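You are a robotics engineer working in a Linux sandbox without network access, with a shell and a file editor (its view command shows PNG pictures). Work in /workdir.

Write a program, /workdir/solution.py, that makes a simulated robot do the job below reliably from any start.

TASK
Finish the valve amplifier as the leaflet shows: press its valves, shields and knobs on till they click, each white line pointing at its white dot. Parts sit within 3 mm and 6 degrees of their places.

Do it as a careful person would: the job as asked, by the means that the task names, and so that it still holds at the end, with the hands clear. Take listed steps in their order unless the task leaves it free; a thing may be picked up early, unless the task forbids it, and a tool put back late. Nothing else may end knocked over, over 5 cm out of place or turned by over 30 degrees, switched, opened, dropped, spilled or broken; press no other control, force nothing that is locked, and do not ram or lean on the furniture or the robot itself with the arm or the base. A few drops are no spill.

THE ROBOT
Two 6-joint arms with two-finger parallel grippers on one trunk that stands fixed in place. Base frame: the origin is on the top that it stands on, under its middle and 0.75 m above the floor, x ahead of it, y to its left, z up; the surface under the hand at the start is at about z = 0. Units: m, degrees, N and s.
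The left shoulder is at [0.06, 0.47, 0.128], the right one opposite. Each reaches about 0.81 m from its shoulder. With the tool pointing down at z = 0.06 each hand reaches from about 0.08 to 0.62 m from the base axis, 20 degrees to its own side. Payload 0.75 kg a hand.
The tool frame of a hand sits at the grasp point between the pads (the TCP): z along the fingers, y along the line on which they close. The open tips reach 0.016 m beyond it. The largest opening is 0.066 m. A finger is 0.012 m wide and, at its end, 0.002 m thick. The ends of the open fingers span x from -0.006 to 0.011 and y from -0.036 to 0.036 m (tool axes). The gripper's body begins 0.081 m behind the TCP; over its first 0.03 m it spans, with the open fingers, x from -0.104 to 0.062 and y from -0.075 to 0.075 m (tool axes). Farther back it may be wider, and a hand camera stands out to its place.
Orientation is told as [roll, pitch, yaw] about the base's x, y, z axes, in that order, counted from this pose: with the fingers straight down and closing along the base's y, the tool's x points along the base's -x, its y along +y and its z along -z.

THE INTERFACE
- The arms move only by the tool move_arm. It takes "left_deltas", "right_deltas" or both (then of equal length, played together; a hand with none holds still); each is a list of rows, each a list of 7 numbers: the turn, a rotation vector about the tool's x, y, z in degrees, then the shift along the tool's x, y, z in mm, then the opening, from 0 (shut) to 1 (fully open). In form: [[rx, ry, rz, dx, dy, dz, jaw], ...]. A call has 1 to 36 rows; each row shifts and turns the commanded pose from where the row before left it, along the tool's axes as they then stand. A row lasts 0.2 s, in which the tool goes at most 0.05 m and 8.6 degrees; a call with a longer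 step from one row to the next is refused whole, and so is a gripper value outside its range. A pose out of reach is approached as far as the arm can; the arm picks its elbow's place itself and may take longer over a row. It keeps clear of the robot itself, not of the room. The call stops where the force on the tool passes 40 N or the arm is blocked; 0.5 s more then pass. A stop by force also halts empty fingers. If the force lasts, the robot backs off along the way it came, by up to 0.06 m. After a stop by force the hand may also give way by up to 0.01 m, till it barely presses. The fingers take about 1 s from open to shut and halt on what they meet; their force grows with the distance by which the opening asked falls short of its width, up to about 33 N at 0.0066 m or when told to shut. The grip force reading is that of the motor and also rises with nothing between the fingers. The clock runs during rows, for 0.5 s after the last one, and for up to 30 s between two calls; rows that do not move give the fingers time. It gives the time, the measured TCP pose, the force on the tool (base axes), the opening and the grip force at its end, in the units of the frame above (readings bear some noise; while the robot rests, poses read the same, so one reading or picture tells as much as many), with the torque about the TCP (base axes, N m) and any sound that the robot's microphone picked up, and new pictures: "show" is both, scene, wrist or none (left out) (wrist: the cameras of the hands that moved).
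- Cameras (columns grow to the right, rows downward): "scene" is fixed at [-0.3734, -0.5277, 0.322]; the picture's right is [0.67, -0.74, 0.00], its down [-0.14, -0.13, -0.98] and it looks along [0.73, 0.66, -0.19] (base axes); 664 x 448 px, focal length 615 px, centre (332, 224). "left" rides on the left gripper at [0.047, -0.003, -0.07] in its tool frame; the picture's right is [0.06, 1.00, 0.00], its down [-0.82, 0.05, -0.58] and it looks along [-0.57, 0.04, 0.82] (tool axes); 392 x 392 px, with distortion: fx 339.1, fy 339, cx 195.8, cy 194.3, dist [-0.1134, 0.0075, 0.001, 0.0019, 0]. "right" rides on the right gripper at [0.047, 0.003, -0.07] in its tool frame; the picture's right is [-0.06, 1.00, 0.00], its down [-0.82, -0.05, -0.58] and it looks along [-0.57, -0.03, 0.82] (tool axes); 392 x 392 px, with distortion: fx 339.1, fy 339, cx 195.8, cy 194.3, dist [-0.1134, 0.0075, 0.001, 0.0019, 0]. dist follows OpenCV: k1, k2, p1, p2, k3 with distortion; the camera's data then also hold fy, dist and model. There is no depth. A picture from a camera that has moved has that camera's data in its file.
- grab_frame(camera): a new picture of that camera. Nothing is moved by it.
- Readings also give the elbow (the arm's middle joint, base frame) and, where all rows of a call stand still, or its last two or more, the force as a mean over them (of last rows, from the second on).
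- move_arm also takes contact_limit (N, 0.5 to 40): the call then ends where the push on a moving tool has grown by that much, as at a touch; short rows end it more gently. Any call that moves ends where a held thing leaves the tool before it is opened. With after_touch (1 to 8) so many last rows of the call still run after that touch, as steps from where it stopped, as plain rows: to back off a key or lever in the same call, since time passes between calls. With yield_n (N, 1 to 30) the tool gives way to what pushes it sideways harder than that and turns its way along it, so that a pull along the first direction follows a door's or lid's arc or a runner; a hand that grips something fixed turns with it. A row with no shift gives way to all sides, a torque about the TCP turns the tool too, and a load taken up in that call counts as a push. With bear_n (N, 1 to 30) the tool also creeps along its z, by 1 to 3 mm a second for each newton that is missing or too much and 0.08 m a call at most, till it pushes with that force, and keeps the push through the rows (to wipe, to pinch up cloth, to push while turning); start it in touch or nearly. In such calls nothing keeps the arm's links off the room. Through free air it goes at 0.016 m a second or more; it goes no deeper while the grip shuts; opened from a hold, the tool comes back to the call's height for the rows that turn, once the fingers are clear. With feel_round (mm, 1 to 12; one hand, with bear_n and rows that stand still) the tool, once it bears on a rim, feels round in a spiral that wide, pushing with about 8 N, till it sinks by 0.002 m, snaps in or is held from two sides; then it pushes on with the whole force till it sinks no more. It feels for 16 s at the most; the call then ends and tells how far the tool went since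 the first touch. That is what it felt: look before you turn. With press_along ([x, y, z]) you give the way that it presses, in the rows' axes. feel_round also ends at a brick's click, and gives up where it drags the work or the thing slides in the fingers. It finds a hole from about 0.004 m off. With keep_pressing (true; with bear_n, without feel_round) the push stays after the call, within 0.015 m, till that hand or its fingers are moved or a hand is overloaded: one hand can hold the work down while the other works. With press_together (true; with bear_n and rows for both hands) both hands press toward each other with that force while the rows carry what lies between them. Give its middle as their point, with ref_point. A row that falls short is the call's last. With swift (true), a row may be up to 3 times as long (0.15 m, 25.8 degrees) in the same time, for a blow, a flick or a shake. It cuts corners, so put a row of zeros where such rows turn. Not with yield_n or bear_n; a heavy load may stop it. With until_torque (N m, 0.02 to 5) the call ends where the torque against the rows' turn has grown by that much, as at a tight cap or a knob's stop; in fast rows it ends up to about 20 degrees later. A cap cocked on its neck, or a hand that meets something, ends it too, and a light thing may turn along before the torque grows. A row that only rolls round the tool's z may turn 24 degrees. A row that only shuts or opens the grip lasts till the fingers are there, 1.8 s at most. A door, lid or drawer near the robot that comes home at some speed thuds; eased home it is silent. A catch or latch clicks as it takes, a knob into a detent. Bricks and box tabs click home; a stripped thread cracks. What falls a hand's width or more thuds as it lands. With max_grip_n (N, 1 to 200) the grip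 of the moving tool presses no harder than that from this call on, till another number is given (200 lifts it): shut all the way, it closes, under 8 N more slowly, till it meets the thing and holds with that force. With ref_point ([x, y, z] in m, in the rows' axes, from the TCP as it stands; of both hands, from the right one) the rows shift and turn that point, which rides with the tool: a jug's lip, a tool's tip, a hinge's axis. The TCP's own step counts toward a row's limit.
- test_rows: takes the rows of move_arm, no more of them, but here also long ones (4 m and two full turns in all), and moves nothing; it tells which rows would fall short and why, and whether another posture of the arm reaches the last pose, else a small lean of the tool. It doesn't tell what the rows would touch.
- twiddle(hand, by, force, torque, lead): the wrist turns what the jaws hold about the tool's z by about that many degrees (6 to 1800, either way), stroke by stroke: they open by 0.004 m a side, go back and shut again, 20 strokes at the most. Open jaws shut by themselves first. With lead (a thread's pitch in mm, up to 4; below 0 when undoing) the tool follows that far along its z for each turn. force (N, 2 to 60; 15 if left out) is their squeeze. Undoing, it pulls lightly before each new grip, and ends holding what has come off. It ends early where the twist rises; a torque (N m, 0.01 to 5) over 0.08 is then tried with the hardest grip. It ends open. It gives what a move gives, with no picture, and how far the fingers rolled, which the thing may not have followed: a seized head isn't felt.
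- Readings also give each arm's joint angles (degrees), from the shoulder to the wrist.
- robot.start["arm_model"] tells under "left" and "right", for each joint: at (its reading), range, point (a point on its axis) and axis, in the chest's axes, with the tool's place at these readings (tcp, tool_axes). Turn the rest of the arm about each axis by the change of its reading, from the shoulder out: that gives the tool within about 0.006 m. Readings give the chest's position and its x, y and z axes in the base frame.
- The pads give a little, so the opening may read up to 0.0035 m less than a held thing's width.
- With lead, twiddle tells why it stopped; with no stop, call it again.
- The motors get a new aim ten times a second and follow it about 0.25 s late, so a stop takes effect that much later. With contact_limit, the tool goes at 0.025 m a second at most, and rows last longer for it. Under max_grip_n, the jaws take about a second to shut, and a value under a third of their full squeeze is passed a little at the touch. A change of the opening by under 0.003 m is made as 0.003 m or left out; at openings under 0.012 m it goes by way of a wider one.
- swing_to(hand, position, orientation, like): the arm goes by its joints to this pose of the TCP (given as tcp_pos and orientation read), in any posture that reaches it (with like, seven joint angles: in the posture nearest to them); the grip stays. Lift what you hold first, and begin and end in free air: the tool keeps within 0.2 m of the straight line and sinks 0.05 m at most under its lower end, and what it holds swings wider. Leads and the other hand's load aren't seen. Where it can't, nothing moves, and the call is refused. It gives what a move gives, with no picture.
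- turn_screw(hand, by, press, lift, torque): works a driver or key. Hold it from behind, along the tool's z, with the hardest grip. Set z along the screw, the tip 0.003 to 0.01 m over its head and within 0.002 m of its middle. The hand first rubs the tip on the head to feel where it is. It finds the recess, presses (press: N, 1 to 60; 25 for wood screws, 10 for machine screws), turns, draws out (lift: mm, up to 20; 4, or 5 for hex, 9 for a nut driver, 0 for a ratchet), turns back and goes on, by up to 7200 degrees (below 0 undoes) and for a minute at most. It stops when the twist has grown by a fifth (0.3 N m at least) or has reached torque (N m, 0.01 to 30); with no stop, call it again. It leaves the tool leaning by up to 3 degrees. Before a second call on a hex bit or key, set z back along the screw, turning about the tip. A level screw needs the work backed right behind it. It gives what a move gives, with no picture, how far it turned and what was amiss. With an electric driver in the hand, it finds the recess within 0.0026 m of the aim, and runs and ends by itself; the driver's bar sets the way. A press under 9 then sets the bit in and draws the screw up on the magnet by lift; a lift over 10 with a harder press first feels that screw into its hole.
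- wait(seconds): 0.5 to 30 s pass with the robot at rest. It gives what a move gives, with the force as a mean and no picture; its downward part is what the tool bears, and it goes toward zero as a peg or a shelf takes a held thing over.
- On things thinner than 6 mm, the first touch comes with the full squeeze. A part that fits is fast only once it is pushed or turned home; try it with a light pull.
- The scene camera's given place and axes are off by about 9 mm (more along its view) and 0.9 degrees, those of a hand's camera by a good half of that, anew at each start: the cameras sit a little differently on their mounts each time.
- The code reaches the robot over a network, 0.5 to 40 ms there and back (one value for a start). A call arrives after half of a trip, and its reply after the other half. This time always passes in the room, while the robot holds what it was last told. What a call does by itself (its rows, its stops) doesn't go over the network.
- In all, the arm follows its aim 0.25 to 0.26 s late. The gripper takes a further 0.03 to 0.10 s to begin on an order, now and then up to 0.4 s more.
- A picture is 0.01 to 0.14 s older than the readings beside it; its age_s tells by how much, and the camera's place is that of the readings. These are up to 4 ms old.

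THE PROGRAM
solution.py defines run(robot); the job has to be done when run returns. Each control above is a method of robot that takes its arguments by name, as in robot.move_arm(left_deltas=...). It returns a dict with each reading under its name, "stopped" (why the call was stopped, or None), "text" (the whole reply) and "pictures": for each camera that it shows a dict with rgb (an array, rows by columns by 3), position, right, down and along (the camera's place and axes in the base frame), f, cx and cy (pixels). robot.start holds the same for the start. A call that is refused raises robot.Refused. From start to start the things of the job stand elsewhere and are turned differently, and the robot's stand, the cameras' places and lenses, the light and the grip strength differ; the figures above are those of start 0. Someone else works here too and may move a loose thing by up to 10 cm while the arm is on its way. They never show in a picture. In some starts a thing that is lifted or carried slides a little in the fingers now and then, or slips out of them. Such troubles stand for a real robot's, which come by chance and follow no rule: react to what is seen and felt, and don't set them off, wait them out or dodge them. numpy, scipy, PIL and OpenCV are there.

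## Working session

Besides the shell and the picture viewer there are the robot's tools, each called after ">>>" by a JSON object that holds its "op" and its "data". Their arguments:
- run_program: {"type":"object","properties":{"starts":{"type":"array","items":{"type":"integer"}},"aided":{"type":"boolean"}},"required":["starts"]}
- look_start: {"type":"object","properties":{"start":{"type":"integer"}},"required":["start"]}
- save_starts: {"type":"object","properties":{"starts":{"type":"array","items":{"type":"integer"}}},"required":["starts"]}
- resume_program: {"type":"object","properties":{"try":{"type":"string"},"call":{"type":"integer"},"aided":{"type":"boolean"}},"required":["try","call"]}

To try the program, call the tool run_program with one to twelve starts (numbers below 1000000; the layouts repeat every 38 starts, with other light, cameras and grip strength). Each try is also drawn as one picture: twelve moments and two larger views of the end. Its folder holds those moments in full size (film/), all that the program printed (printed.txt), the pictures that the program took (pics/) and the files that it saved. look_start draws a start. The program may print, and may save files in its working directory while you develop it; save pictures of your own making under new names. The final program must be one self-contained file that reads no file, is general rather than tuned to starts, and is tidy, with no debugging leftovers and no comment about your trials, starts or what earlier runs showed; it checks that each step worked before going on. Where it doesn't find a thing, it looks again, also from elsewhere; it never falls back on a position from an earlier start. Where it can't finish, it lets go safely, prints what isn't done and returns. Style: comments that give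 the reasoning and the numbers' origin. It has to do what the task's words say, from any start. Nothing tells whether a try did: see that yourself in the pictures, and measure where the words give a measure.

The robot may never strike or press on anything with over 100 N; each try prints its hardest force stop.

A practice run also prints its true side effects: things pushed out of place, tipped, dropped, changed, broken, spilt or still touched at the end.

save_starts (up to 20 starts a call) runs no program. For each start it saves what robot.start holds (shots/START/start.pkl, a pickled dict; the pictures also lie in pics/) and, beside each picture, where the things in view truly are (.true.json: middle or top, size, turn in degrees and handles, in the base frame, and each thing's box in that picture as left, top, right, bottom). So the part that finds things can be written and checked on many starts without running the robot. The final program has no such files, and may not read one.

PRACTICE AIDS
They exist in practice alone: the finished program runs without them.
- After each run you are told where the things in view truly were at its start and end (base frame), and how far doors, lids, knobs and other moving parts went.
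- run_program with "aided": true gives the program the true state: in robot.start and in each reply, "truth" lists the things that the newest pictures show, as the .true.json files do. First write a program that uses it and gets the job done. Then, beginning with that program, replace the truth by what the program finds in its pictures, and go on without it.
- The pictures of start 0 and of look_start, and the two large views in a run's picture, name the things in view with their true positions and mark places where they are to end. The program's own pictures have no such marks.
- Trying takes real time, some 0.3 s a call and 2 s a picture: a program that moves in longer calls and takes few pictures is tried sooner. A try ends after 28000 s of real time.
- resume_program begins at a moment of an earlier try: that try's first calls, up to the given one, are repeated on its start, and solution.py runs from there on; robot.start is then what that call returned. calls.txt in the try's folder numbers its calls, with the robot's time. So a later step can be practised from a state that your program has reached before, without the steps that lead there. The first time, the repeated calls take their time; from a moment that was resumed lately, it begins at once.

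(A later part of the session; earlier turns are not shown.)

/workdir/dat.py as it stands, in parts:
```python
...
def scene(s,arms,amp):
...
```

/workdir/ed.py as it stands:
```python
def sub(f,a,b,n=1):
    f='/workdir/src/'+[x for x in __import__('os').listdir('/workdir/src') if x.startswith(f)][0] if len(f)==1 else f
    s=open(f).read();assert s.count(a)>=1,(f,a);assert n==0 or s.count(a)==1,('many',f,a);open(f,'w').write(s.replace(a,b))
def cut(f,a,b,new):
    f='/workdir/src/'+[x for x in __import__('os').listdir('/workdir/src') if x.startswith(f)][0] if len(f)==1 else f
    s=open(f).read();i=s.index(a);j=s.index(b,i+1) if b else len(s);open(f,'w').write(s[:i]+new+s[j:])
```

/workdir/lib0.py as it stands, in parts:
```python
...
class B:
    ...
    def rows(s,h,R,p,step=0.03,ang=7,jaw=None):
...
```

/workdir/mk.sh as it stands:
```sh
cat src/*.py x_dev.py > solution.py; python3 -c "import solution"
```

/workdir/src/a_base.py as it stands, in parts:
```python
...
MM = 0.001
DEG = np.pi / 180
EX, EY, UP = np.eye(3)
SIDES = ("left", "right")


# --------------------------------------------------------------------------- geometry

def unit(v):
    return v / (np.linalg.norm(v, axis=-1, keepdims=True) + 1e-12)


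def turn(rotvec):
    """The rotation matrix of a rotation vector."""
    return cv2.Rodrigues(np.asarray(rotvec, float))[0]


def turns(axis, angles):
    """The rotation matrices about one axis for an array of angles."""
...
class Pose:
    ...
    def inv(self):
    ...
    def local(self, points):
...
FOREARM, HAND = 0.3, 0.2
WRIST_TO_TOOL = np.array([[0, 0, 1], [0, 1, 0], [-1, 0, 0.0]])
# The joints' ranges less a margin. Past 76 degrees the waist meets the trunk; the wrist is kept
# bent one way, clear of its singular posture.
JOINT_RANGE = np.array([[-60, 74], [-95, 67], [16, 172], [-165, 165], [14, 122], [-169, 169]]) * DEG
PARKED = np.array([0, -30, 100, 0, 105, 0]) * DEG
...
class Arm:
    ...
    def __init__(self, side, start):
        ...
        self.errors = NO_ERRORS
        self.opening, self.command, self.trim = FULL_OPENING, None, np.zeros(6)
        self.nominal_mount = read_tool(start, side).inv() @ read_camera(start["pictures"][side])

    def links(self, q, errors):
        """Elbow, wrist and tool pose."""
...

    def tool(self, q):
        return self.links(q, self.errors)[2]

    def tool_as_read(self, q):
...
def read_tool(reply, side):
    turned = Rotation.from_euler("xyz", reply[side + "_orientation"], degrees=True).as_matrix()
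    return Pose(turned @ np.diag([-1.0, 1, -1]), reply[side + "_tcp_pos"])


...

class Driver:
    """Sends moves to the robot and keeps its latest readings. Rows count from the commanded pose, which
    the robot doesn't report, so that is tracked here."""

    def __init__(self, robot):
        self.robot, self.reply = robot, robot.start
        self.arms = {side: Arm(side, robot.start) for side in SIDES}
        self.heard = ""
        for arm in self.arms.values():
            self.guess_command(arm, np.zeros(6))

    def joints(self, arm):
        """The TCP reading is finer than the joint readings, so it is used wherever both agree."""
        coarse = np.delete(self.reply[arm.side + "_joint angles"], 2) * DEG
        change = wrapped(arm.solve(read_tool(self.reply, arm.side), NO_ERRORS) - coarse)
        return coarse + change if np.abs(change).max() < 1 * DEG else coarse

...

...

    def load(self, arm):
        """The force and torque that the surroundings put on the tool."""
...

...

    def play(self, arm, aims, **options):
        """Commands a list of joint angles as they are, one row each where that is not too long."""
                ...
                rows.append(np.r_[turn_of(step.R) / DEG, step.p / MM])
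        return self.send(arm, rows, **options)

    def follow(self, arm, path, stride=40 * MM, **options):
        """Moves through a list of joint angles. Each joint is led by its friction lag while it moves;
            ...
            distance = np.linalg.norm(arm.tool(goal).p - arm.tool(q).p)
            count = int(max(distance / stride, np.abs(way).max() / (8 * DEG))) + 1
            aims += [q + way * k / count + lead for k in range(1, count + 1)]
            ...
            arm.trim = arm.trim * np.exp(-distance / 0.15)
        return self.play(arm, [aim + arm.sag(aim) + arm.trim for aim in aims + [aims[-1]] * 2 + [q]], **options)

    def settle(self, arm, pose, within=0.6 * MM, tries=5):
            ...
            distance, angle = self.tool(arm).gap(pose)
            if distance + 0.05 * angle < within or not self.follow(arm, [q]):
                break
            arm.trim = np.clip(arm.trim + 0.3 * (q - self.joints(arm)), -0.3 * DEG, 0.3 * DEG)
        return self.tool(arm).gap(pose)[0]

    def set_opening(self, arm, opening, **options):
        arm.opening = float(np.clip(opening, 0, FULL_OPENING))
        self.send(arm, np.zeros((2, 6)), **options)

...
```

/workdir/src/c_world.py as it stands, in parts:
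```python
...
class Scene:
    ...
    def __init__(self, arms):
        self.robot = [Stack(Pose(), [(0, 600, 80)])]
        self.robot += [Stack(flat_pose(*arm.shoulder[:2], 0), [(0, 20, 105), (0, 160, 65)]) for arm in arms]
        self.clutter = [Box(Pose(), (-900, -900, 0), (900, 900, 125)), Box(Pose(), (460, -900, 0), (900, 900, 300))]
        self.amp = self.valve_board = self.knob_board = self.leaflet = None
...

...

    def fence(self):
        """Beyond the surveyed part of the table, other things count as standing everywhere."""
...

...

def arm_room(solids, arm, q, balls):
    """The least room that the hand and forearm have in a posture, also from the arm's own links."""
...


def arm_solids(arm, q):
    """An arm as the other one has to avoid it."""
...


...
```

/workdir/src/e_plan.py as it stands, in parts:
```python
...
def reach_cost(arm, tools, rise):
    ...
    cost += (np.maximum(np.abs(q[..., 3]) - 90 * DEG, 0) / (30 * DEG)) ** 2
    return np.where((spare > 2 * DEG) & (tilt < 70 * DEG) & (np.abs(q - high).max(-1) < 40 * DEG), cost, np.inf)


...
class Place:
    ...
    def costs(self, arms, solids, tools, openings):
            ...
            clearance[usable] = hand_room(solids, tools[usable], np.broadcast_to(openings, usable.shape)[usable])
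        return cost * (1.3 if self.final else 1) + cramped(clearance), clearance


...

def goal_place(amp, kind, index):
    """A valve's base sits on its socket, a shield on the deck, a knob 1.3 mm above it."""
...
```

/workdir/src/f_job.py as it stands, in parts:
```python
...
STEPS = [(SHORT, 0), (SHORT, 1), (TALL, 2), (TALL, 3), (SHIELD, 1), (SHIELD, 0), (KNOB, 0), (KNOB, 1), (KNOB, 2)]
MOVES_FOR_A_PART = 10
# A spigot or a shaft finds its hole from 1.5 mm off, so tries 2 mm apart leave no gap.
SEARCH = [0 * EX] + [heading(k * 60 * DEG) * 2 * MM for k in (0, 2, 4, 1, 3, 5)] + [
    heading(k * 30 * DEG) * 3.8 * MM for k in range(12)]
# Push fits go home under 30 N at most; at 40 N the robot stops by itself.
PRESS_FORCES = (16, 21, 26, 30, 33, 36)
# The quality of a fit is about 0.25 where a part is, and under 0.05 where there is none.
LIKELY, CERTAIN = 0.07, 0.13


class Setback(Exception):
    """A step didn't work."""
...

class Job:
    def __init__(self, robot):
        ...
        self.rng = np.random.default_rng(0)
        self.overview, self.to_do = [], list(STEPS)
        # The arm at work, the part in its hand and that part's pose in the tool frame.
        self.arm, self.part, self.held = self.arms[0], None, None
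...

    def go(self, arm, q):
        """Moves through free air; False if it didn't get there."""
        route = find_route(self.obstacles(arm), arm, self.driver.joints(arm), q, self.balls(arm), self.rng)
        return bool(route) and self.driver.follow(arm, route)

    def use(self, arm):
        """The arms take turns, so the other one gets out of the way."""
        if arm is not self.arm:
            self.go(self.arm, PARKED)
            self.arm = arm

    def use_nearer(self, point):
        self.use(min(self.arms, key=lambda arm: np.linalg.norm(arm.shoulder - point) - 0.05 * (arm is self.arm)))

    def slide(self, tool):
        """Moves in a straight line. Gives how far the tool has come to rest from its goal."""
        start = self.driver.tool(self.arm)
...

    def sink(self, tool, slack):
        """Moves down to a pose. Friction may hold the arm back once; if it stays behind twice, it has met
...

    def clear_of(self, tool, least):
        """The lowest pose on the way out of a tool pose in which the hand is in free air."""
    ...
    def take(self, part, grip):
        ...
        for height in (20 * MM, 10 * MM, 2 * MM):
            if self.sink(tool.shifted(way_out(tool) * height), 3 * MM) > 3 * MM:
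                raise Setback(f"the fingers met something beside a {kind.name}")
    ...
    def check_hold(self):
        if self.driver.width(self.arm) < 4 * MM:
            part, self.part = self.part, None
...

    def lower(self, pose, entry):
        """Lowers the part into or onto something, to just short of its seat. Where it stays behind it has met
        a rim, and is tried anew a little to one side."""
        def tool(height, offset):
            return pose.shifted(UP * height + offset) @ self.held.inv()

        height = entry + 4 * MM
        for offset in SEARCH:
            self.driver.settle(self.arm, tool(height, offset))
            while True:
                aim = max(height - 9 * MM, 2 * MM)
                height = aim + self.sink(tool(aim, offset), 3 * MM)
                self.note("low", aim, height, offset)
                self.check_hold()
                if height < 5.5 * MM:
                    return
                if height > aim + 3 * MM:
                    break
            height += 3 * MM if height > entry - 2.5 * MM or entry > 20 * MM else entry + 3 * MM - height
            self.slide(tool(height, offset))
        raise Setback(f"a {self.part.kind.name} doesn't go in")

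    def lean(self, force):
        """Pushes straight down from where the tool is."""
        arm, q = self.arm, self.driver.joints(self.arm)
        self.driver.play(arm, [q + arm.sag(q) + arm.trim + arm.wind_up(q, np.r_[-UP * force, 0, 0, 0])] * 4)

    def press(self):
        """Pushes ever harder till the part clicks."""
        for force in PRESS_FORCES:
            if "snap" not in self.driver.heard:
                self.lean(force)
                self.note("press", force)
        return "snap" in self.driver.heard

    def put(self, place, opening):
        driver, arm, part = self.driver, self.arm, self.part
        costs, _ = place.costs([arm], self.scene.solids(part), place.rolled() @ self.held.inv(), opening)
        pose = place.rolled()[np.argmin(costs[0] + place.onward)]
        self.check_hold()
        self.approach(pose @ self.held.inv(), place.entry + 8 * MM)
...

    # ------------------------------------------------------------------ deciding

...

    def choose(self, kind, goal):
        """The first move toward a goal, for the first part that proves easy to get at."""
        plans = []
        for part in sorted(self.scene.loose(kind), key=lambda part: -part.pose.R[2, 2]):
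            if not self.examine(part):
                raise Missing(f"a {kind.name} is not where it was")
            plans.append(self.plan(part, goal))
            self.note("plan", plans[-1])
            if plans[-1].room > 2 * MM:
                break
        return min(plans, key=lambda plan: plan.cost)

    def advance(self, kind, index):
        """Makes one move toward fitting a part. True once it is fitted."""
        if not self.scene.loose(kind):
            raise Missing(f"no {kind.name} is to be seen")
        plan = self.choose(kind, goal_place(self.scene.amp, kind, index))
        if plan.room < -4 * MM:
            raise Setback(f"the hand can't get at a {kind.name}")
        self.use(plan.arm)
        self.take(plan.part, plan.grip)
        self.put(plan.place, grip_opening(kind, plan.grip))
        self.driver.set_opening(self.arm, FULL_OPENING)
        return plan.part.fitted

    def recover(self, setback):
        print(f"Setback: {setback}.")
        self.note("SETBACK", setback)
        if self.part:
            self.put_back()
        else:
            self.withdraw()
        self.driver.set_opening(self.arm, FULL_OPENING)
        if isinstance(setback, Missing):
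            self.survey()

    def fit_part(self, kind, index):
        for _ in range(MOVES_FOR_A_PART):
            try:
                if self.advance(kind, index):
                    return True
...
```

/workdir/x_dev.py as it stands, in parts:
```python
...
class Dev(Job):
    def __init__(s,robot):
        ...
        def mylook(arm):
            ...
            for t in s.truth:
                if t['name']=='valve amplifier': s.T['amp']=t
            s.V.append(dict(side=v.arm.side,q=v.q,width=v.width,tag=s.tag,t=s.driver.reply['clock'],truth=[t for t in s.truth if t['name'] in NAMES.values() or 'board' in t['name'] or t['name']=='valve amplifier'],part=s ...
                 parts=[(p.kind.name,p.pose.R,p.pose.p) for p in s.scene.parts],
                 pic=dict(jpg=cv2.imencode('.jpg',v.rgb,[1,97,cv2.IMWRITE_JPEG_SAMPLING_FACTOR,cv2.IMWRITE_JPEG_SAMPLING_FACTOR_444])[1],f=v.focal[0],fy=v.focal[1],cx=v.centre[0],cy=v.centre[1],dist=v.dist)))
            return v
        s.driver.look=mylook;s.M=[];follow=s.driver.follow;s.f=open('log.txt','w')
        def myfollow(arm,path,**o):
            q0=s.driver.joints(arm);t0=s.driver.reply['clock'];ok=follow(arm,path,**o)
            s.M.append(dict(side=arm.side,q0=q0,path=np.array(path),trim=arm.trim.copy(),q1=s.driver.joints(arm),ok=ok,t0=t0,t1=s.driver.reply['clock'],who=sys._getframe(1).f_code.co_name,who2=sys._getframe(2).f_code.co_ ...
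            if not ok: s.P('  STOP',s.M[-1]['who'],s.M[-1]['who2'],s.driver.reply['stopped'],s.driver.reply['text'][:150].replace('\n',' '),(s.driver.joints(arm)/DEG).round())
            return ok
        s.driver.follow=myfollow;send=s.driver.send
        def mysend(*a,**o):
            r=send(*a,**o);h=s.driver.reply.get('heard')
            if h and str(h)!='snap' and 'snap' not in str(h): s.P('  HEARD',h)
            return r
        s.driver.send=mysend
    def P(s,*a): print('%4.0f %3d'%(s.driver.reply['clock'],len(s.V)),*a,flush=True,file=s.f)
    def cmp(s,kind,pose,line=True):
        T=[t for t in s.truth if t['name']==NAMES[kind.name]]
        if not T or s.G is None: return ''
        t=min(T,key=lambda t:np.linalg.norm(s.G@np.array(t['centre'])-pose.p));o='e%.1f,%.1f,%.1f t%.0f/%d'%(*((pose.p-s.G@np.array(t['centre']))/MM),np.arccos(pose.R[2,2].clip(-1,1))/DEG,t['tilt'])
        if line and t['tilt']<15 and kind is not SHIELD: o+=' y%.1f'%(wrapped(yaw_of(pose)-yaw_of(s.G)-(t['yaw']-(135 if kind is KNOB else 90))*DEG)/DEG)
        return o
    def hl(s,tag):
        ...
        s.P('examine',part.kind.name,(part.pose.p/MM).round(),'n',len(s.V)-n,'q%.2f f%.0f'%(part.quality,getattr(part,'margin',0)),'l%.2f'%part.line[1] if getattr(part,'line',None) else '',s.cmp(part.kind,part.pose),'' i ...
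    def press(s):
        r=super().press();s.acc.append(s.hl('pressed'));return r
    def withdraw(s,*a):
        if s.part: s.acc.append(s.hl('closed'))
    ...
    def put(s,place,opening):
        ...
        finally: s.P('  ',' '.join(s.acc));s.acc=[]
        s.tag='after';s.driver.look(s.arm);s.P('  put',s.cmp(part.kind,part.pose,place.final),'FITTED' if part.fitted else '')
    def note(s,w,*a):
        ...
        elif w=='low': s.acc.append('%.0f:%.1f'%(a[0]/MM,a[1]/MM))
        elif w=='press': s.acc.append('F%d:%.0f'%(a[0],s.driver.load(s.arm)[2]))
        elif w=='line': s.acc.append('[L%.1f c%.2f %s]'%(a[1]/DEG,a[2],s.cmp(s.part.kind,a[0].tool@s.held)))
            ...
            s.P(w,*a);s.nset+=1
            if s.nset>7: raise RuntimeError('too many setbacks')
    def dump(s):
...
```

View /workdir/v/a.png

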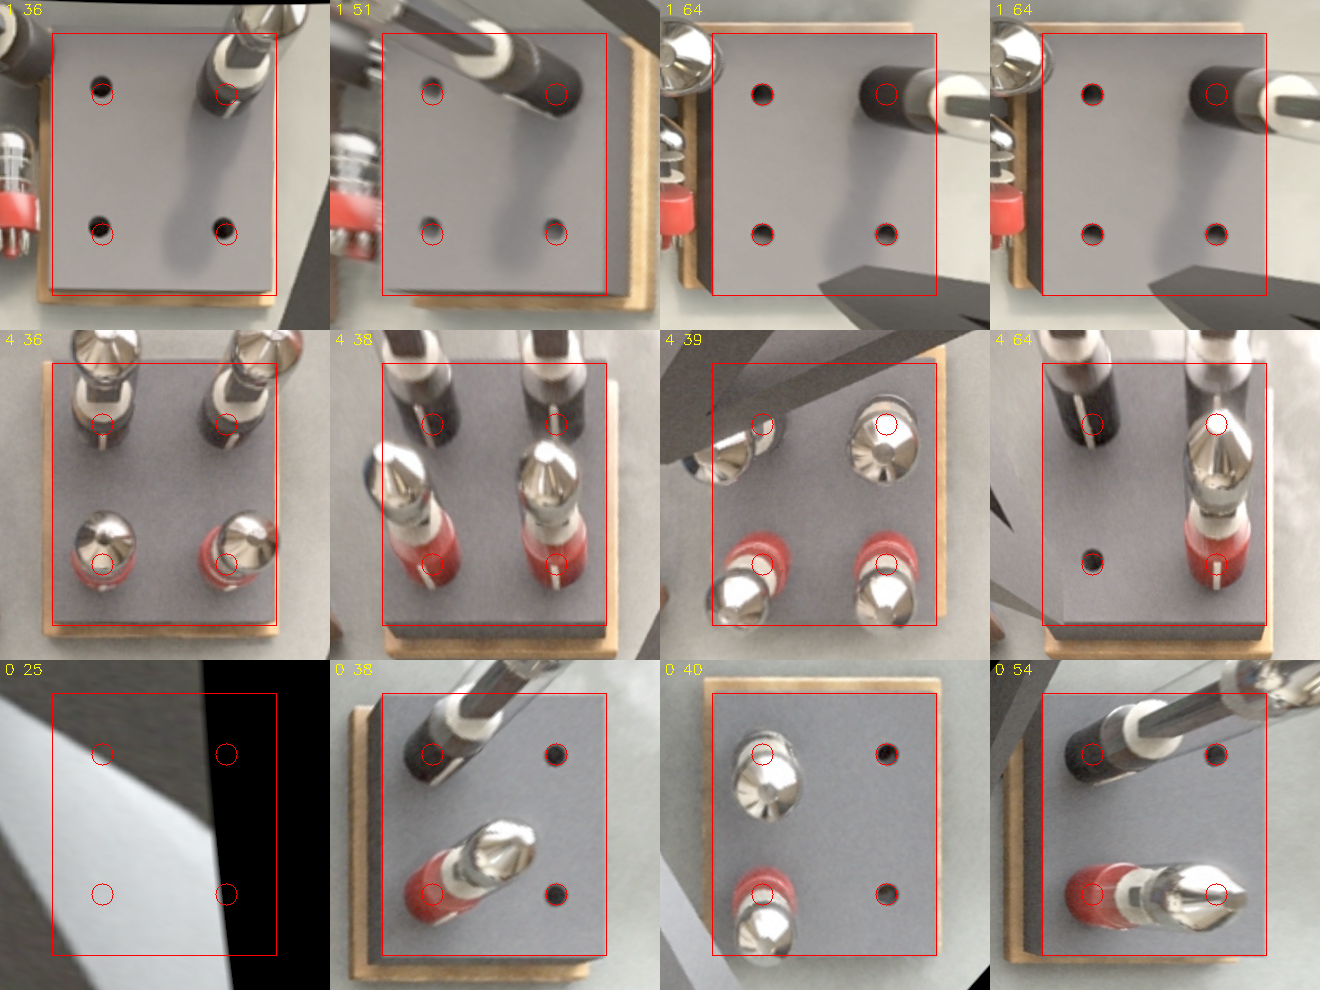

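```bash
cd /workdir; cp -r src src_027; cat > p1.py <<'EOF'
from ed import *
# ---------------------------------------------------------------- base
sub('a','''SIDES = ("left", "right")

''','''SIDES = ("left", "right")


class Setback(Exception):
    """A step didn't work."""


class Stopped(Setback):
    """The robot broke off a move."""


class Missing(Setback):
    """Something is no longer where it was."""

''')
sub('a','''WRIST_TO_TOOL = np.array([[0, 0, 1], [0, 1, 0], [-1, 0, 0.0]])
''','''WRIST_TO_TOOL = np.array([[0, 0, 1], [0, 1, 0], [-1, 0, 0.0]])
# The tool's axes at an orientation of zero.
TOOL_DOWN = np.diag([-1.0, 1, -1])
''')
sub('a','''        self.opening, self.command, self.trim = FULL_OPENING, None, np.zeros(6)
''','''        self.opening, self.command, self.trim = FULL_OPENING, None, np.zeros(6)
        # Postures at which the robot has refused to go on.
        self.barred = []
''')
sub('a','''    def tool(self, q):
        return self.links(q, self.errors)[2]
''','''    def elbow(self, q):
        """The elbow's place for an array of postures."""
        a = (q + self.errors[:6]) * self.signs
        return self.shoulder + turns(UP, a[..., 0]) @ turns(EY, a[..., 1]) @ UPPER_ARM

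    def tool(self, q):
        return self.links(q, self.errors)[2]
''')
sub('a','Pose(turned @ np.diag([-1.0, 1, -1]), reply','Pose(turned @ TOOL_DOWN, reply')
cut('a','class Driver:','    def joints(','''class Driver:
    """Sends moves to the robot and keeps its latest readings. Rows count from the commanded pose, which
    the robot doesn't report, so that is tracked here. `clicks` is the number of parts that have been heard
    to snap home, less those that have popped out again."""

    def __init__(self, robot):
        self.robot, self.reply, self.clicks = robot, robot.start, 0
        self.arms = {side: Arm(side, robot.start) for side in SIDES}
        for arm in self.arms.values():
            self.take_command(arm)

    def receive(self, reply):
        self.reply, heard = reply, str(reply.get("heard", ""))
        self.clicks += heard.count("snap") - heard.count("pop")

''')
cut('a','    def load(self','    def play(','''    def take_command(self, arm):
        """A swing to where the arm already is gives it a known command, under which it presses on nothing."""
        q = self.joints(arm)
        arm.command = arm.tool_as_read(q + arm.sag(q))
        orientation = Rotation.from_matrix(arm.command.R @ TOOL_DOWN).as_euler("xyz", degrees=True)
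        try:
            self.receive(self.robot.swing_to(hand=arm.side, position=arm.command.p.tolist(), orientation=orientation.tolist(),
                                             like=list(self.reply[arm.side + "_joint angles"])))
            arm.in_step = True
        except self.robot.Refused:
            # After a stop, the robot's own command is near the pose that it reads.
            arm.command, arm.in_step = read_tool(self.reply, arm.side), False

    def send(self, arm, rows, **options):
        """Plays rows of (turn, shift)."""
        for first in range(0, len(rows), 36):
            batch = np.array(rows[first:first + 36])
            deltas = np.c_[batch, np.full(len(batch), arm.opening / FULL_OPENING)].tolist()
            self.receive(self.robot.move_arm(**{arm.side + "_deltas": deltas}, **options))
            for row in batch:
                arm.command = arm.command @ Pose(turn(row[:3] * DEG), row[3:] * MM)
            reason = self.reply["stopped"]
            if not reason and "out of reach" in self.reply["text"]:
                reason = "a pose is out of reach"
                arm.barred.append(self.joints(arm))
            if reason:
                self.take_command(arm)
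                raise Stopped(reason)

''')
sub('a','''        self.opening, self.command, self.trim = FULL_OPENING, None, np.zeros(6)
''','''        self.opening, self.trim = FULL_OPENING, np.zeros(6)
        self.command, self.in_step = None, False
''')
sub('a','def play(self, arm, aims, **options):','def play(self, arm, aims):')
sub('a','return self.send(arm, rows, **options)','self.send(arm, rows)')
sub('a','def follow(self, arm, path, stride=40 * MM, **options):','def follow(self, arm, path):')
sub('a','distance / stride','distance / (40 * MM)')
sub('a','return self.play(arm, [aim + arm.sag(aim) + arm.trim for aim in aims + [aims[-1]] * 2 + [q]], **options)','self.play(arm, [aim + arm.sag(aim) + arm.trim for aim in aims + [aims[-1]] * 2 + [q]])')
sub('a','''            if distance + 0.05 * angle < within or not self.follow(arm, [q]):
                break
            arm.trim = np.clip(arm.trim + 0.3 * (q - self.joints(arm)), -0.3 * DEG, 0.3 * DEG)
        return self.tool(arm).gap(pose)[0]
''','''            if distance + 0.05 * angle < within:
                break
            self.follow(arm, [q])
            arm.trim = np.clip(arm.trim + 0.3 * (q - self.joints(arm)), -0.4 * DEG, 0.4 * DEG)
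''')
sub('a','def set_opening(self, arm, opening, **options):','def set_opening(self, arm, opening):')
sub('a','self.send(arm, np.zeros((2, 6)), **options)','self.send(arm, np.zeros((2, 6)))')
# ---------------------------------------------------------------- world
sub('c','''        self.robot = [Stack(Pose(), [(0, 600, 80)])]
        self.robot += [Stack(flat_pose(*arm.shoulder[:2], 0), [(0, 20, 105), (0, 160, 65)]) for arm in arms]
''','''        # The trunk and the arms' feet, as large as test_rows shows them to be.
        self.robot = [Stack(Pose(), [(0, 600, 80)])]
        self.robot += [Stack(flat_pose(*arm.shoulder[:2], 0), [(0, 85, 122), (0, 160, 70)]) for arm in arms]
''')
cut('c','def arm_room(','def arm_solids','''def own_room(arm, q, tools):
    """The room between the hand's body and the upper arm, for arrays of postures and their tool poses."""
    points = HAND_BALLS[:, :3] @ np.swapaxes(tools.R, -1, -2) + (tools.p - arm.shoulder)[..., None, :]
    link = (arm.elbow(q) - arm.shoulder)[..., None, :]
    share = np.clip(np.sum(points * link, -1, keepdims=True) / (UPPER_ARM @ UPPER_ARM), 0, 1)
    return (np.linalg.norm(points - share * link, axis=-1) - HAND_BALLS[:, 3]).min(-1) - LINK_RADIUS - 8 * MM


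def arm_room(solids, arm, q, balls):
    """The least room that the hand and forearm have in a posture, also from the arm's own links."""
    elbow, wrist, tool = arm.links(q, arm.errors)
    forearm, front = along(elbow, wrist, 7), HAND_BALLS[:-3]
    own = np.linalg.norm((tool @ front[:, :3])[:, None] - forearm[:-1], axis=-1).min(1) - front[:, 3] - 0.6 * LINK_RADIUS
    points, radii = np.vstack([tool @ balls[:, :3], forearm]), np.r_[balls[:, 3], [LINK_RADIUS] * 7]
    return min((room(solids, points) - radii).min(), own.min(), own_room(arm, q, tool))


''')
# ---------------------------------------------------------------- plan
sub('e','''    return np.where((spare > 2 * DEG)''','''    for barred in arm.barred:
        cost += 20 * (np.abs(q - barred).max(-1) < 12 * DEG)
    folded = q[..., 2] > 125 * DEG
    cost[folded] += cramped(own_room(arm, q[folded], tools[folded]))
    return np.where((spare > 2 * DEG)''')
sub('e','return cost * (1.3 if self.final else 1) + cramped(clearance), clearance','return cost * (2 if self.final else 1) + cramped(clearance), clearance')
sub('e','''def goal_place(''','''def top_push(arms, solids, part, opening):
    """The arm and the tool pose with which the fingertips best stand on a part's top."""
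    grips = np.array([(part.kind.length / 2, FINGER[-1, 0], pitch * DEG, roll, 0)
                      for pitch in (0, -12, 12, -24, 24) for roll in ROLLS])
    tools = part.pose @ grip_poses(grips)
    costs = Place(part.pose, final=True).costs(arms, solids, tools, np.array(opening))[0]
    side, best = np.unravel_index(costs.argmin(), costs.shape)
    return arms[side], tools[best]


def goal_place(''')
EOF
python3 p1.py; grep -n "stopped\|out of reach" -r runs/027_start0/printed.txt | head -3; python3 - <<'EOF'
import pickle
D=pickle.load(open('/workdir/runs/027_start4/log.pkl','rb'))
print(D['V'][60]['truth'][:3])
EOF
cut -c1-330 runs/027_start4/log.txt | sed -n 1,40p
```

```text
[{'name': 'valve amplifier', 'centre': [0.306, 0.058, 0.051], 'size': [0.222, 0.184, 0.102], 'yaw': -19.0, 'tilt': 0, 'foot_top_z': [0.0, 0.102]}, {'name': 'short valve', 'centre': [0.26, 0.296, 0.045], 'size': [0.03, 0.03, 0.069], 'yaw': -90.0, 'tilt': 0, 'foot_top_z': [0.01, 0.079]}, {'name': 'short valve', 'centre': [0.234, 0.081, 0.086], 'size': [0.03, 0.03, 0.069], 'yaw': -19.0, 'tilt': 0, 'foot_top_z': [0.051, 0.12]}]
 170  19 cal [0.3  0.06 0.  ] cpu 10
 314  51 survey [1, 1, 1] tal0:0.26 sho1:0.28 tal0:0.23 sho0:0.27 shi0:0.26 shi1:0.22 kno2:0.30 kno89:0.30 kno1:0.21  cpu 53
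 365  55 examine short valve [254. 234.  44.] n 4 q0.19 f264 l0.57 e-0.4,-0.7,-1.0 t0/0 y-0.3 
 365  55 plan short valve left c0.1 r6.8 h36 b1 p1 roll180 g6.8 > GOAL [229.  81.  86.] cpu 56
 387  58    pre0.28 [closed w28.2 e-0.4,-1.1,-1.0 t0/0 y-0.3] [lifted w28.2 e-0.8,-0.8,-0.7 t0/0 y-0.2]
 415  61    [L0.6 c0.88 e0.6,-1.3,-0.5 t1/1 y-0.7] 8:7.1 2:2.1 [L0.5 c0.83 e0.4,-1.0,-0.0 t0/0 y-0.1] F16:13 F21:20 F26:25 [pressed w28.2 e0.3,-0.6,-0.5 t0/0 y0.2]
 416  62   put e0.4,-0.5,0.0 t0/0 y0.0 FITTED
 441  66 examine short valve [254. 296.  44.] n 4 q0.22 f344 l0.61 e-0.9,-0.5,-1.4 t0/0 y0.7 
 441  66 plan short valve left c0.0 r5.9 h54 b7 p-0 roll180 g7.1 > GOAL [276.  65.  86.] cpu 60
 468  69    pre0.25 [closed w26.2 e-0.9,-1.0,-1.4 t0/0 y0.7] [lifted w26.2 e-1.1,-1.1,-1.0 t0/0 y1.2]
 494  72    [L-0.6 c0.72 e-0.4,-1.1,-0.6 t0/0 y0.5] 8:10.7 2:3.2 [L0.8 c0.72 e-0.3,-1.2,-1.1 t0/0 y-0.2] F16:14 F21:19 F26:26 [pressed w26.2 e-0.5,-1.2,-1.1 t0/0 y0.7]
 495  73   put e-0.3,-0.8,0.0 t0/0 y0.0 FITTED
 516  77 examine tall valve [323. 235.  57.] n 4 q0.27 f483 l0.49 e-0.3,0.1,-0.9 t0/0 y2.4 
 516  77 plan tall valve left c0.0 r5.6 h53 b3 p-0 roll180 g5.6 > GOAL [324.  48.  99.] cpu 65
 539  80    pre0.23 [closed w26.9 e-0.3,-0.9,-0.9 t0/0 y2.4] [lifted w26.9 e-0.5,-0.8,-1.0 t0/0 y2.1]
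 571  84    [L-12.5 c0.77 e0.5,0.0,4.0 t0/0 y11.5] [L0.1 c0.76 e0.5,0.2,3.4 t0/0 y-0.6] 8:7.7 2:4.7 [L0.6 c0.74 e-0.1,-0.3,3.7 t1/0 y-0.9] F16:16 F21:20 F26:24 [pressed w26.6 e-0.1,-0.1,3.3 t0/0 y0.5]
 571  85   put e-0.1,-0.4,0.0 t0/0 y0.0 FITTED
 590  89 examine tall valve [322. 297.  57.] n 4 q0.26 f476 l0.63 e-0.5,0.1,-1.3 t0/0 y0.1 
 590  89 plan tall valve left c0.0 r5.5 h80 b4 p-0 roll179 g6.0 > GOAL [370.  32.  99.] cpu 70
 609  92    pre0.19 [closed w26.9 e-0.5,0.1,-1.3 t0/0 y0.1] [lifted w26.9 e-0.4,-0.1,-0.7 t0/0 y0.6]
 635  95    [L-0.8 c0.78 e0.3,0.2,-0.9 t0/0 y0.4] 8:3.8 [L0.2 c0.77 e0.3,-0.3,-0.1 t0/0 y-0.4] F16:13 F21:23 F26:22 [pressed w26.9 e-0.1,-0.1,-1.3 t0/0 y-0.4]
 636  96   put e0.3,-0.3,0.0 t0/0 y0.0 FITTED
 663 100 examine shield [ 356. -161.   46.] n 4 q0.15 f197  e1.0,-0.6,0.2 t0/0 
 663 100 plan shield right c1.8 r5.0 h63 b9 p-15 roll56 g7.3 > GOAL [276.  65.  88.] cpu 75
 693 103    pre0.20 [closed w35.8 e1.3,0.4,0.3 t0/0] [lifted w35.8 e0.6,-0.1,0.1 t0/0]
 719 104   HEARD pop
 723 105   HEARD pop
 725 105   STOP slide withdraw stopped in row 2 (right hand): the force on the tool passed its limit at 40 N (the readings are from after the stop); the commanded pose is now the measured one clock: 725.0 left_tcp_pos: [0.2646, 0.4707, 0.3203] left_orientation: [0.0, -5.2, -0.5] left_ft_force: [-0.2, -1.1, -0.1] left_ft_torque: 
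 725 105    [hover w35.8 e0.6,-0.7,0.4 t0/0] 65:56.5 47:41.6 33:24.2 15:7.6 2:1.4 F16:14 F21:15 F26:18 F30:25 F33:33 F36:-0 [pressed w35.8 e-3.0,-2.2,-15.9 t1/10]
 726 106   put e0.7,-17.8,-1.0 t0/0 FITTED
 730 106   STOP go view_of stopped in row 13 (right hand): the force on the tool passed its limit at 48 N (the readings are from after the stop); the commanded pose is now the measured one clock: 730.0 left_tcp_pos: [0.2646, 0.4706, 0.3203] left_orientation: [0.0, -5.2, -0.5] left_ft_force: [-0.2, 0.0, 0.1] left_ft_torque: [-0.0
 735 107   STOP go view_of stopped in row 7 (right hand): the force on the tool passed its limit at 50 N (the readings are from after the stop); the commanded pose is now the measured one clock: 734.6 left_tcp_pos: [0.2646, 0.4706, 0.3204] left_orientation: [0.0, -5.2, -0.5] left_ft_force: [-0.6, -0.1, 0.3] left_ft_torque: [0.02
 736 107   STOP go view_of stopped in row 6 (right hand): the force on the tool passed its limit at 57 N (the readings are from after the stop); the commanded pose is now the measured one clock: 736.2 left_tcp_pos: [0.2646, 0.4706, 0.3204] left_orientation: [0.0, -5.2, -0.5] left_ft_force: [0.3, 0.0, -0.2] left_ft_torque: [0.04,
 737 107   STOP go view_of stopped in row 4 (right hand): the force on the tool passed its limit at 46 N (the readings are from after the stop); the commanded pose is now the measured one clock: 737.4 left_tcp_pos: [0.2646, 0.4706, 0.3204] left_orientation: [0.0, -5.2, -0.5] left_ft_force: [0.1, 0.2, -0.1] left_ft_torque: [-0.02
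 739 107   HEARD pop
 739 107   STOP go view_of stopped in row 4 (right hand): the force on the tool passed its limit at 62 N (the readings are from after the stop); the commanded pose is now the measured one clock: 738.6 left_tcp_pos: [0.2646, 0.4706, 0.3204] left_orientation: [0.0, -5.2, -0.5] left_ft_force: [0.1, 0.5, 0.1] left_ft_torque: [-0.02,
 751 110 examine shield [ 358. -219.   36.] n 4 q-0.09 f87  e48.6,-3.1,-53.2 t173/0 GONE
 751 110 SETBACK a shield is not where it was
 888 142 search
 932 144   HEARD pop
```

```bash
cd /workdir; cat > p2.py <<'EOF'
from ed import *
cut('f','# Push fits go home','class Job:','''# Push fits go home under 30 N at most; at 40 N the robot stops by itself.
PRESS_FORCES = (14, 18, 22, 26, 30, 33)
# The quality of a fit is about 0.25 where a part is, and under 0.05 where there is none.
LIKELY, CERTAIN = 0.07, 0.13


''')
sub('f','''MOVES_FOR_A_PART = 10
''','''MOVES_FOR_A_STEP = 10
''')
sub('f','''        self.overview, self.to_do = [], list(STEPS)
''','''        self.overview, self.to_do, self.suspects = [], list(STEPS), []
''')
cut('f','    def go(self','    def use(self','''    def go(self, arm, q):
        """Moves through free air; False if it didn't get there. From a stop it goes back the way it came."""
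        if not arm.in_step:
            self.driver.take_command(arm)
        route = find_route(self.obstacles(arm), arm, self.driver.joints(arm), q, self.balls(arm), self.rng)
        for via in route or []:
            start = self.driver.joints(arm)
            try:
                self.driver.follow(arm, [via])
            except Stopped:
                self.check_hold()
                self.driver.follow(arm, [start])
                return False
        return bool(route)

''')
cut('f','    def sink(self','    def clear_of','''    def sink(self, tool):
        """Moves down to a pose, and gives how far the tool stays behind. Where friction holds it back it comes
        on when more is asked; where it doesn't, it has met something."""
        out, lead = way_out(tool), 0
        behind = self.slide(tool) @ out
        while behind > SLACK:
            lead += 3 * MM
            before, behind = behind, self.slide(tool.shifted(-out * lead)) @ out - lead
            if before - behind < 1.2 * MM:
                break
        return behind

''')
sub('f','''# Push fits go home''','''# How far behind its goal the tool may come to rest without having met anything.
SLACK = 3 * MM
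# Push fits go home''')
sub('f','''            if self.sink(tool.shifted(way_out(tool) * height), 3 * MM) > 3 * MM:''','''            if self.sink(tool.shifted(way_out(tool) * height)) > SLACK:''')
sub('f','''        if self.driver.width(self.arm) < 4 * MM:''','''        if self.part and self.driver.width(self.arm) < 2 * MM:''')
cut('f','    def lower(self','    # ------------------------------------------------------------------ deciding','''    def lower(self, pose, entry):
        """Lowers the part into or onto something, to just short of its seat. Where it stays behind it has met
        a rim, and is tried anew a little to one side."""
        def tool(height, offset):
            return pose.shifted(UP * height + offset) @ self.held.inv()

        # A shield that is over its valve has little play, and would lever the valve out.
        sleeve = entry > 20 * MM
        height = entry + 4 * MM
        for offset in np.array(SEARCH[:7] * 2) * 0.6 if sleeve else SEARCH:
            self.driver.settle(self.arm, tool(height, offset))
            while True:
                aim = max(height - 8 * MM, 2 * MM)
                height = aim + self.sink(tool(aim, offset))
                self.note("low", aim, height, offset)
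                self.check_hold()
                if height < 2.5 * MM + SLACK:
                    return
                if height > aim + SLACK:
                    break
            height = (height if sleeve else max(height, entry)) + 3 * MM
            self.slide(tool(height, offset))
        raise Setback(f"a {self.part.kind.name} doesn't go in")

    def lean(self, tool, force):
        """Commands the tool as far beyond a pose as it takes to push straight down there."""
        arm, q = self.arm, self.arm.solve(tool)
        self.driver.play(arm, [q + arm.sag(q) + arm.trim + arm.wind_up(q, np.r_[-UP * force, 0, 0, 0])] * 4)

    def relax(self):
        self.lean(self.driver.tool(self.arm), 0)

    def unheard(self):
        """How many of the parts that count as fitted have not been heard to click home and stay."""
        return sum(part.fitted for part in self.scene.parts) - self.driver.clicks

    def press(self, tool):
        """Pushes down ever harder till there is a click, or till the fingers slide. The soft arm would wander
        off under the load, so it is steered back over the given pose."""
        clicks, aim, heights = self.driver.clicks, tool.p, []
        for force in PRESS_FORCES:
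            here = self.driver.tool(self.arm).p
            heights.append(here[2])
            if self.driver.clicks != clicks or heights[:2][-1] - here[2] > 4 * MM:
                break
            aim = np.r_[(aim + 0.6 * (tool.p - here))[:2], here[2]]
            self.lean(Pose(tool.R, aim), force)
            self.note("press", force)
        # Let go under load, the arm would jump.
        self.relax()

    def push_home(self, part):
        """Presses a part in its place with the fingertips. On a shield they stand on either side of its hole."""
        opening = (23 if part.kind is SHIELD else 4) * MM
        arm, tool = top_push(self.arms, self.scene.solids(part), part, opening)
        self.use(arm)
        self.driver.set_opening(arm, opening)
        self.approach(tool, 15 * MM)
        self.driver.settle(arm, tool.shifted(UP * 9 * MM))
        self.slide(tool.shifted(UP * 2 * MM))
        self.press(tool)
        self.withdraw()

    def put(self, place, opening):
        driver, arm, part = self.driver, self.arm, self.part
        costs, _ = place.costs([arm], self.scene.solids(part), place.rolled() @ self.held.inv(), opening)
        pose = place.rolled()[np.argmin(costs[0] + place.onward)]
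        self.check_hold()
        self.approach(pose @ self.held.inv(), place.entry + 12 * MM)
        self.check_hold()
        self.slide(pose.shifted(UP * (place.entry + 12 * MM)) @ self.held.inv())
        # A shield is too smooth to be pressed while it is held; it gets a push from above later.
        pressed = place.final and part.kind is not SHIELD
        if pressed:
            self.straighten(pose, False)
        if place.entry:
            self.lower(pose, place.entry)
        else:
            driver.settle(arm, pose.shifted(UP * 5 * MM) @ self.held.inv())
            self.slide(pose.shifted(UP * -1.5 * MM) @ self.held.inv())
        self.relax()
        if place.final and self.unheard() > 0:
            self.suspects = sorted(self.others(part), key=lambda other: other.pose.gap(pose)[0])[:2]
            raise Setback("a fitted part has popped out")
        if pressed and not self.unheard():
            self.straighten(pose, True)
            self.press(driver.tool(arm))
        self.release(pose, opening)

    def release(self, pose, opening):
        self.part.pose, self.part.lined, self.part = pose, False, None
        self.driver.set_opening(self.arm, opening)
        self.withdraw()

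    def put_back(self):
        """After a setback, the part in the hand goes back to where it was taken from. Failing that, it is let
        down where it is."""
        part, opening = self.part, self.driver.width(self.arm) + 10 * MM
        plugged = part.upright() and (part.kind in VALVES or part.pose.p[2] > DECK)
        origin = Place(part.pose, plugged * goal_place(self.scene.amp, part.kind, 0).entry)
        origin.onward[1:] = np.inf
        try:
            self.withdraw(25 * MM)
            self.put(origin, opening)
        except Setback:
            self.check_hold()
        while self.part:
            tool = self.driver.tool(self.arm)
            if (tool @ self.held @ part.kind.skin)[:, 2].min() < 0 or self.sink(tool.shifted(UP * -8 * MM)) > SLACK:
                self.relax()
                self.release(self.driver.tool(self.arm) @ self.held, opening)

''')
cut('f','    def choose(self',None,'''    def choose(self, kind, goal):
        """The first move toward a goal, for the first part that proves easy to get at. One that lies on the
        amplifier has to be cleared from there in any case."""
        loose, plans = sorted(self.scene.loose(kind), key=lambda part: -part.pose.R[2, 2]), []
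        if not loose:
            raise Missing(f"no {kind.name} is to be seen")
        for part in [part for part in loose if self.scene.on_amp(part)] or loose:
            if not self.examine(part):
                raise Missing(f"a {kind.name} is not where it was")
            plans.append(self.plan(part, goal))
            self.note("plan", plans[-1])
            if plans[-1].room > 2 * MM:
                break
        return min(plans, key=lambda plan: plan.cost)

    def mend(self):
        """Presses parts that may have popped out till all clicks are accounted for again."""
        while self.suspects and self.unheard() > 0:
            part = self.suspects.pop(0)
            if part.fitted:
                self.push_home(part)
        if self.unheard() > 0:
            print("Not certain: a part may have come loose again.")
        self.driver.clicks += self.unheard()

    def advance(self, kind, index):
        """Makes one move toward fitting a part. True once it has clicked home."""
        plan = self.choose(kind, goal_place(self.scene.amp, kind, index))
        if plan.room < -4 * MM:
            raise Setback(f"the hand can't get at a {kind.name}")
        self.use(plan.arm)
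        self.take(plan.part, plan.grip)
        self.put(plan.place, grip_opening(kind, plan.grip))
        for _ in range(2):
            if plan.place.final and not self.unheard():
                self.push_home(plan.part)
        plan.part.fitted = plan.place.final and self.unheard() < 0
        if plan.place.final and not plan.part.fitted:
            raise Setback(f"a {kind.name} doesn't click")
        self.driver.set_opening(self.arm, FULL_OPENING)
        return plan.part.fitted

    def recover(self):
        """Empties the hand and brings it into free air."""
        self.check_hold()
        if self.part:
            self.put_back()
        else:
            self.withdraw()
        self.driver.set_opening(self.arm, FULL_OPENING)

    def do_step(self, kind, index):
        """Makes moves till a part is fitted. After a setback it recovers, and surveys anew if something is missing."""
        shaken = False
        for _ in range(MOVES_FOR_A_STEP):
            try:
                if shaken:
                    self.recover()
                    shaken = False
                if not self.scene.amp:
                    self.calibrate_arms()
                if not self.overview:
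                    self.survey()
                self.mend()
                if self.advance(kind, index):
                    return True
            except Setback as setback:
                print(f"Setback: {setback}.")
                self.note("SETBACK", setback)
                shaken = True
                if isinstance(setback, Missing):
                    self.overview = []
        if shaken:
            self.recover()
        return False

    def note(self, *things):  # DEV
        pass  # DEV

    def work(self):
        for arm in self.arms:
            self.go(arm, PARKED)
        while self.to_do and self.do_step(*self.to_do[0]):
            self.to_do.pop(0)
        self.go(self.arm, PARKED)


def run(robot):
    Job(robot).work()
''')
sub('c','''    def fence(self):''','''    def on_amp(self, part):
        return np.all(np.abs(self.amp.local(part.pose.p)[:2]) < [111 * MM, 92 * MM])

    def fence(self):''')
# dev wrapper
f='x_dev.py'
cut(f,'        def myfollow','    def P(','''        def myfollow(arm,path,**o):
            q0=s.driver.joints(arm);t0=s.driver.reply['clock'];ok=False
            try: follow(arm,path,**o);ok=True
            finally: s.M.append(dict(side=arm.side,q0=q0,path=np.array(path),trim=arm.trim.copy(),q1=s.driver.joints(arm),ok=ok,t0=t0,t1=s.driver.reply['clock'],who=sys._getframe(1).f_code.co_name,who2=sys._getframe(2).f_code.co_name,F=s.load(arm),held=s.part is not None,w=s.driver.width(arm)))
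        s.driver.follow=myfollow;send=s.driver.send;receive=s.driver.receive
        def mysend(arm,*a,**o):
            try: send(arm,*a,**o)
            except Stopped as e:
                s.P('  STOP',[f.name for f in traceback.extract_stack()[-7:-1] if f.name not in('follow','myfollow','play')],str(e)[:110],(s.driver.joints(arm)/DEG).round(),arm.in_step);raise
        s.driver.send=mysend
        def myreceive(r):
            receive(r);h=r.get('heard')
            if h:
                s.acc.append('<%s>'%h)
                if str(h)!='snap': s.P('  HEARD',h)
        s.driver.receive=myreceive;s.U={}
    def load(s,arm): return np.array(s.driver.reply.get(arm.side+'_mean force',s.driver.reply[arm.side+'_ft_force']))
''')
sub(f,"s.driver.load(s.arm)[2]","s.load(s.arm)[2]")
sub(f,'''                if t['name']=='valve amplifier': s.T['amp']=t
''','''                if t['name']=='valve amplifier': s.T['amp']=t
                if t['name'] in('valve amplifier','valve board','knob board','amplifier leaflet'):
                    u=s.U.setdefault(t['name'],t)
                    if np.linalg.norm(np.subtract(u['centre'],t['centre']))>.0025 or abs(u['yaw']-t['yaw'])>1.5: s.P('  MOVED',t['name'],np.subtract(t['centre'],u['centre'])/MM,t['yaw']-u['yaw']);s.U[t['name']]=t
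''')
cut(f,'    def press(s):','    def withdraw','''    def press(s,tool):
        super().press(tool);s.acc.append('d%s'%((s.driver.tool(s.arm).p-tool.p)/MM).round(1))
        if s.part: s.acc.append(s.hl('pressed'))
    def push_home(s,part):
        s.acc=[]
        try: super().push_home(part)
        finally: s.tag='pushed';s.driver.look(s.arm);s.P('   push',s.arm.side,' '.join(s.acc),s.cmp(part.kind,part.pose));s.acc=[]
''')
sub(f,"'FITTED' if part.fitted else ''","'CLICKED' if s.unheard()<0 else ''")
sub(f,"if s.nset>7:","if s.nset>5 or s.driver.reply['clock']>4500:")
EOF
python3 p2.py; sh mk.sh
```

```text
(no output)
```

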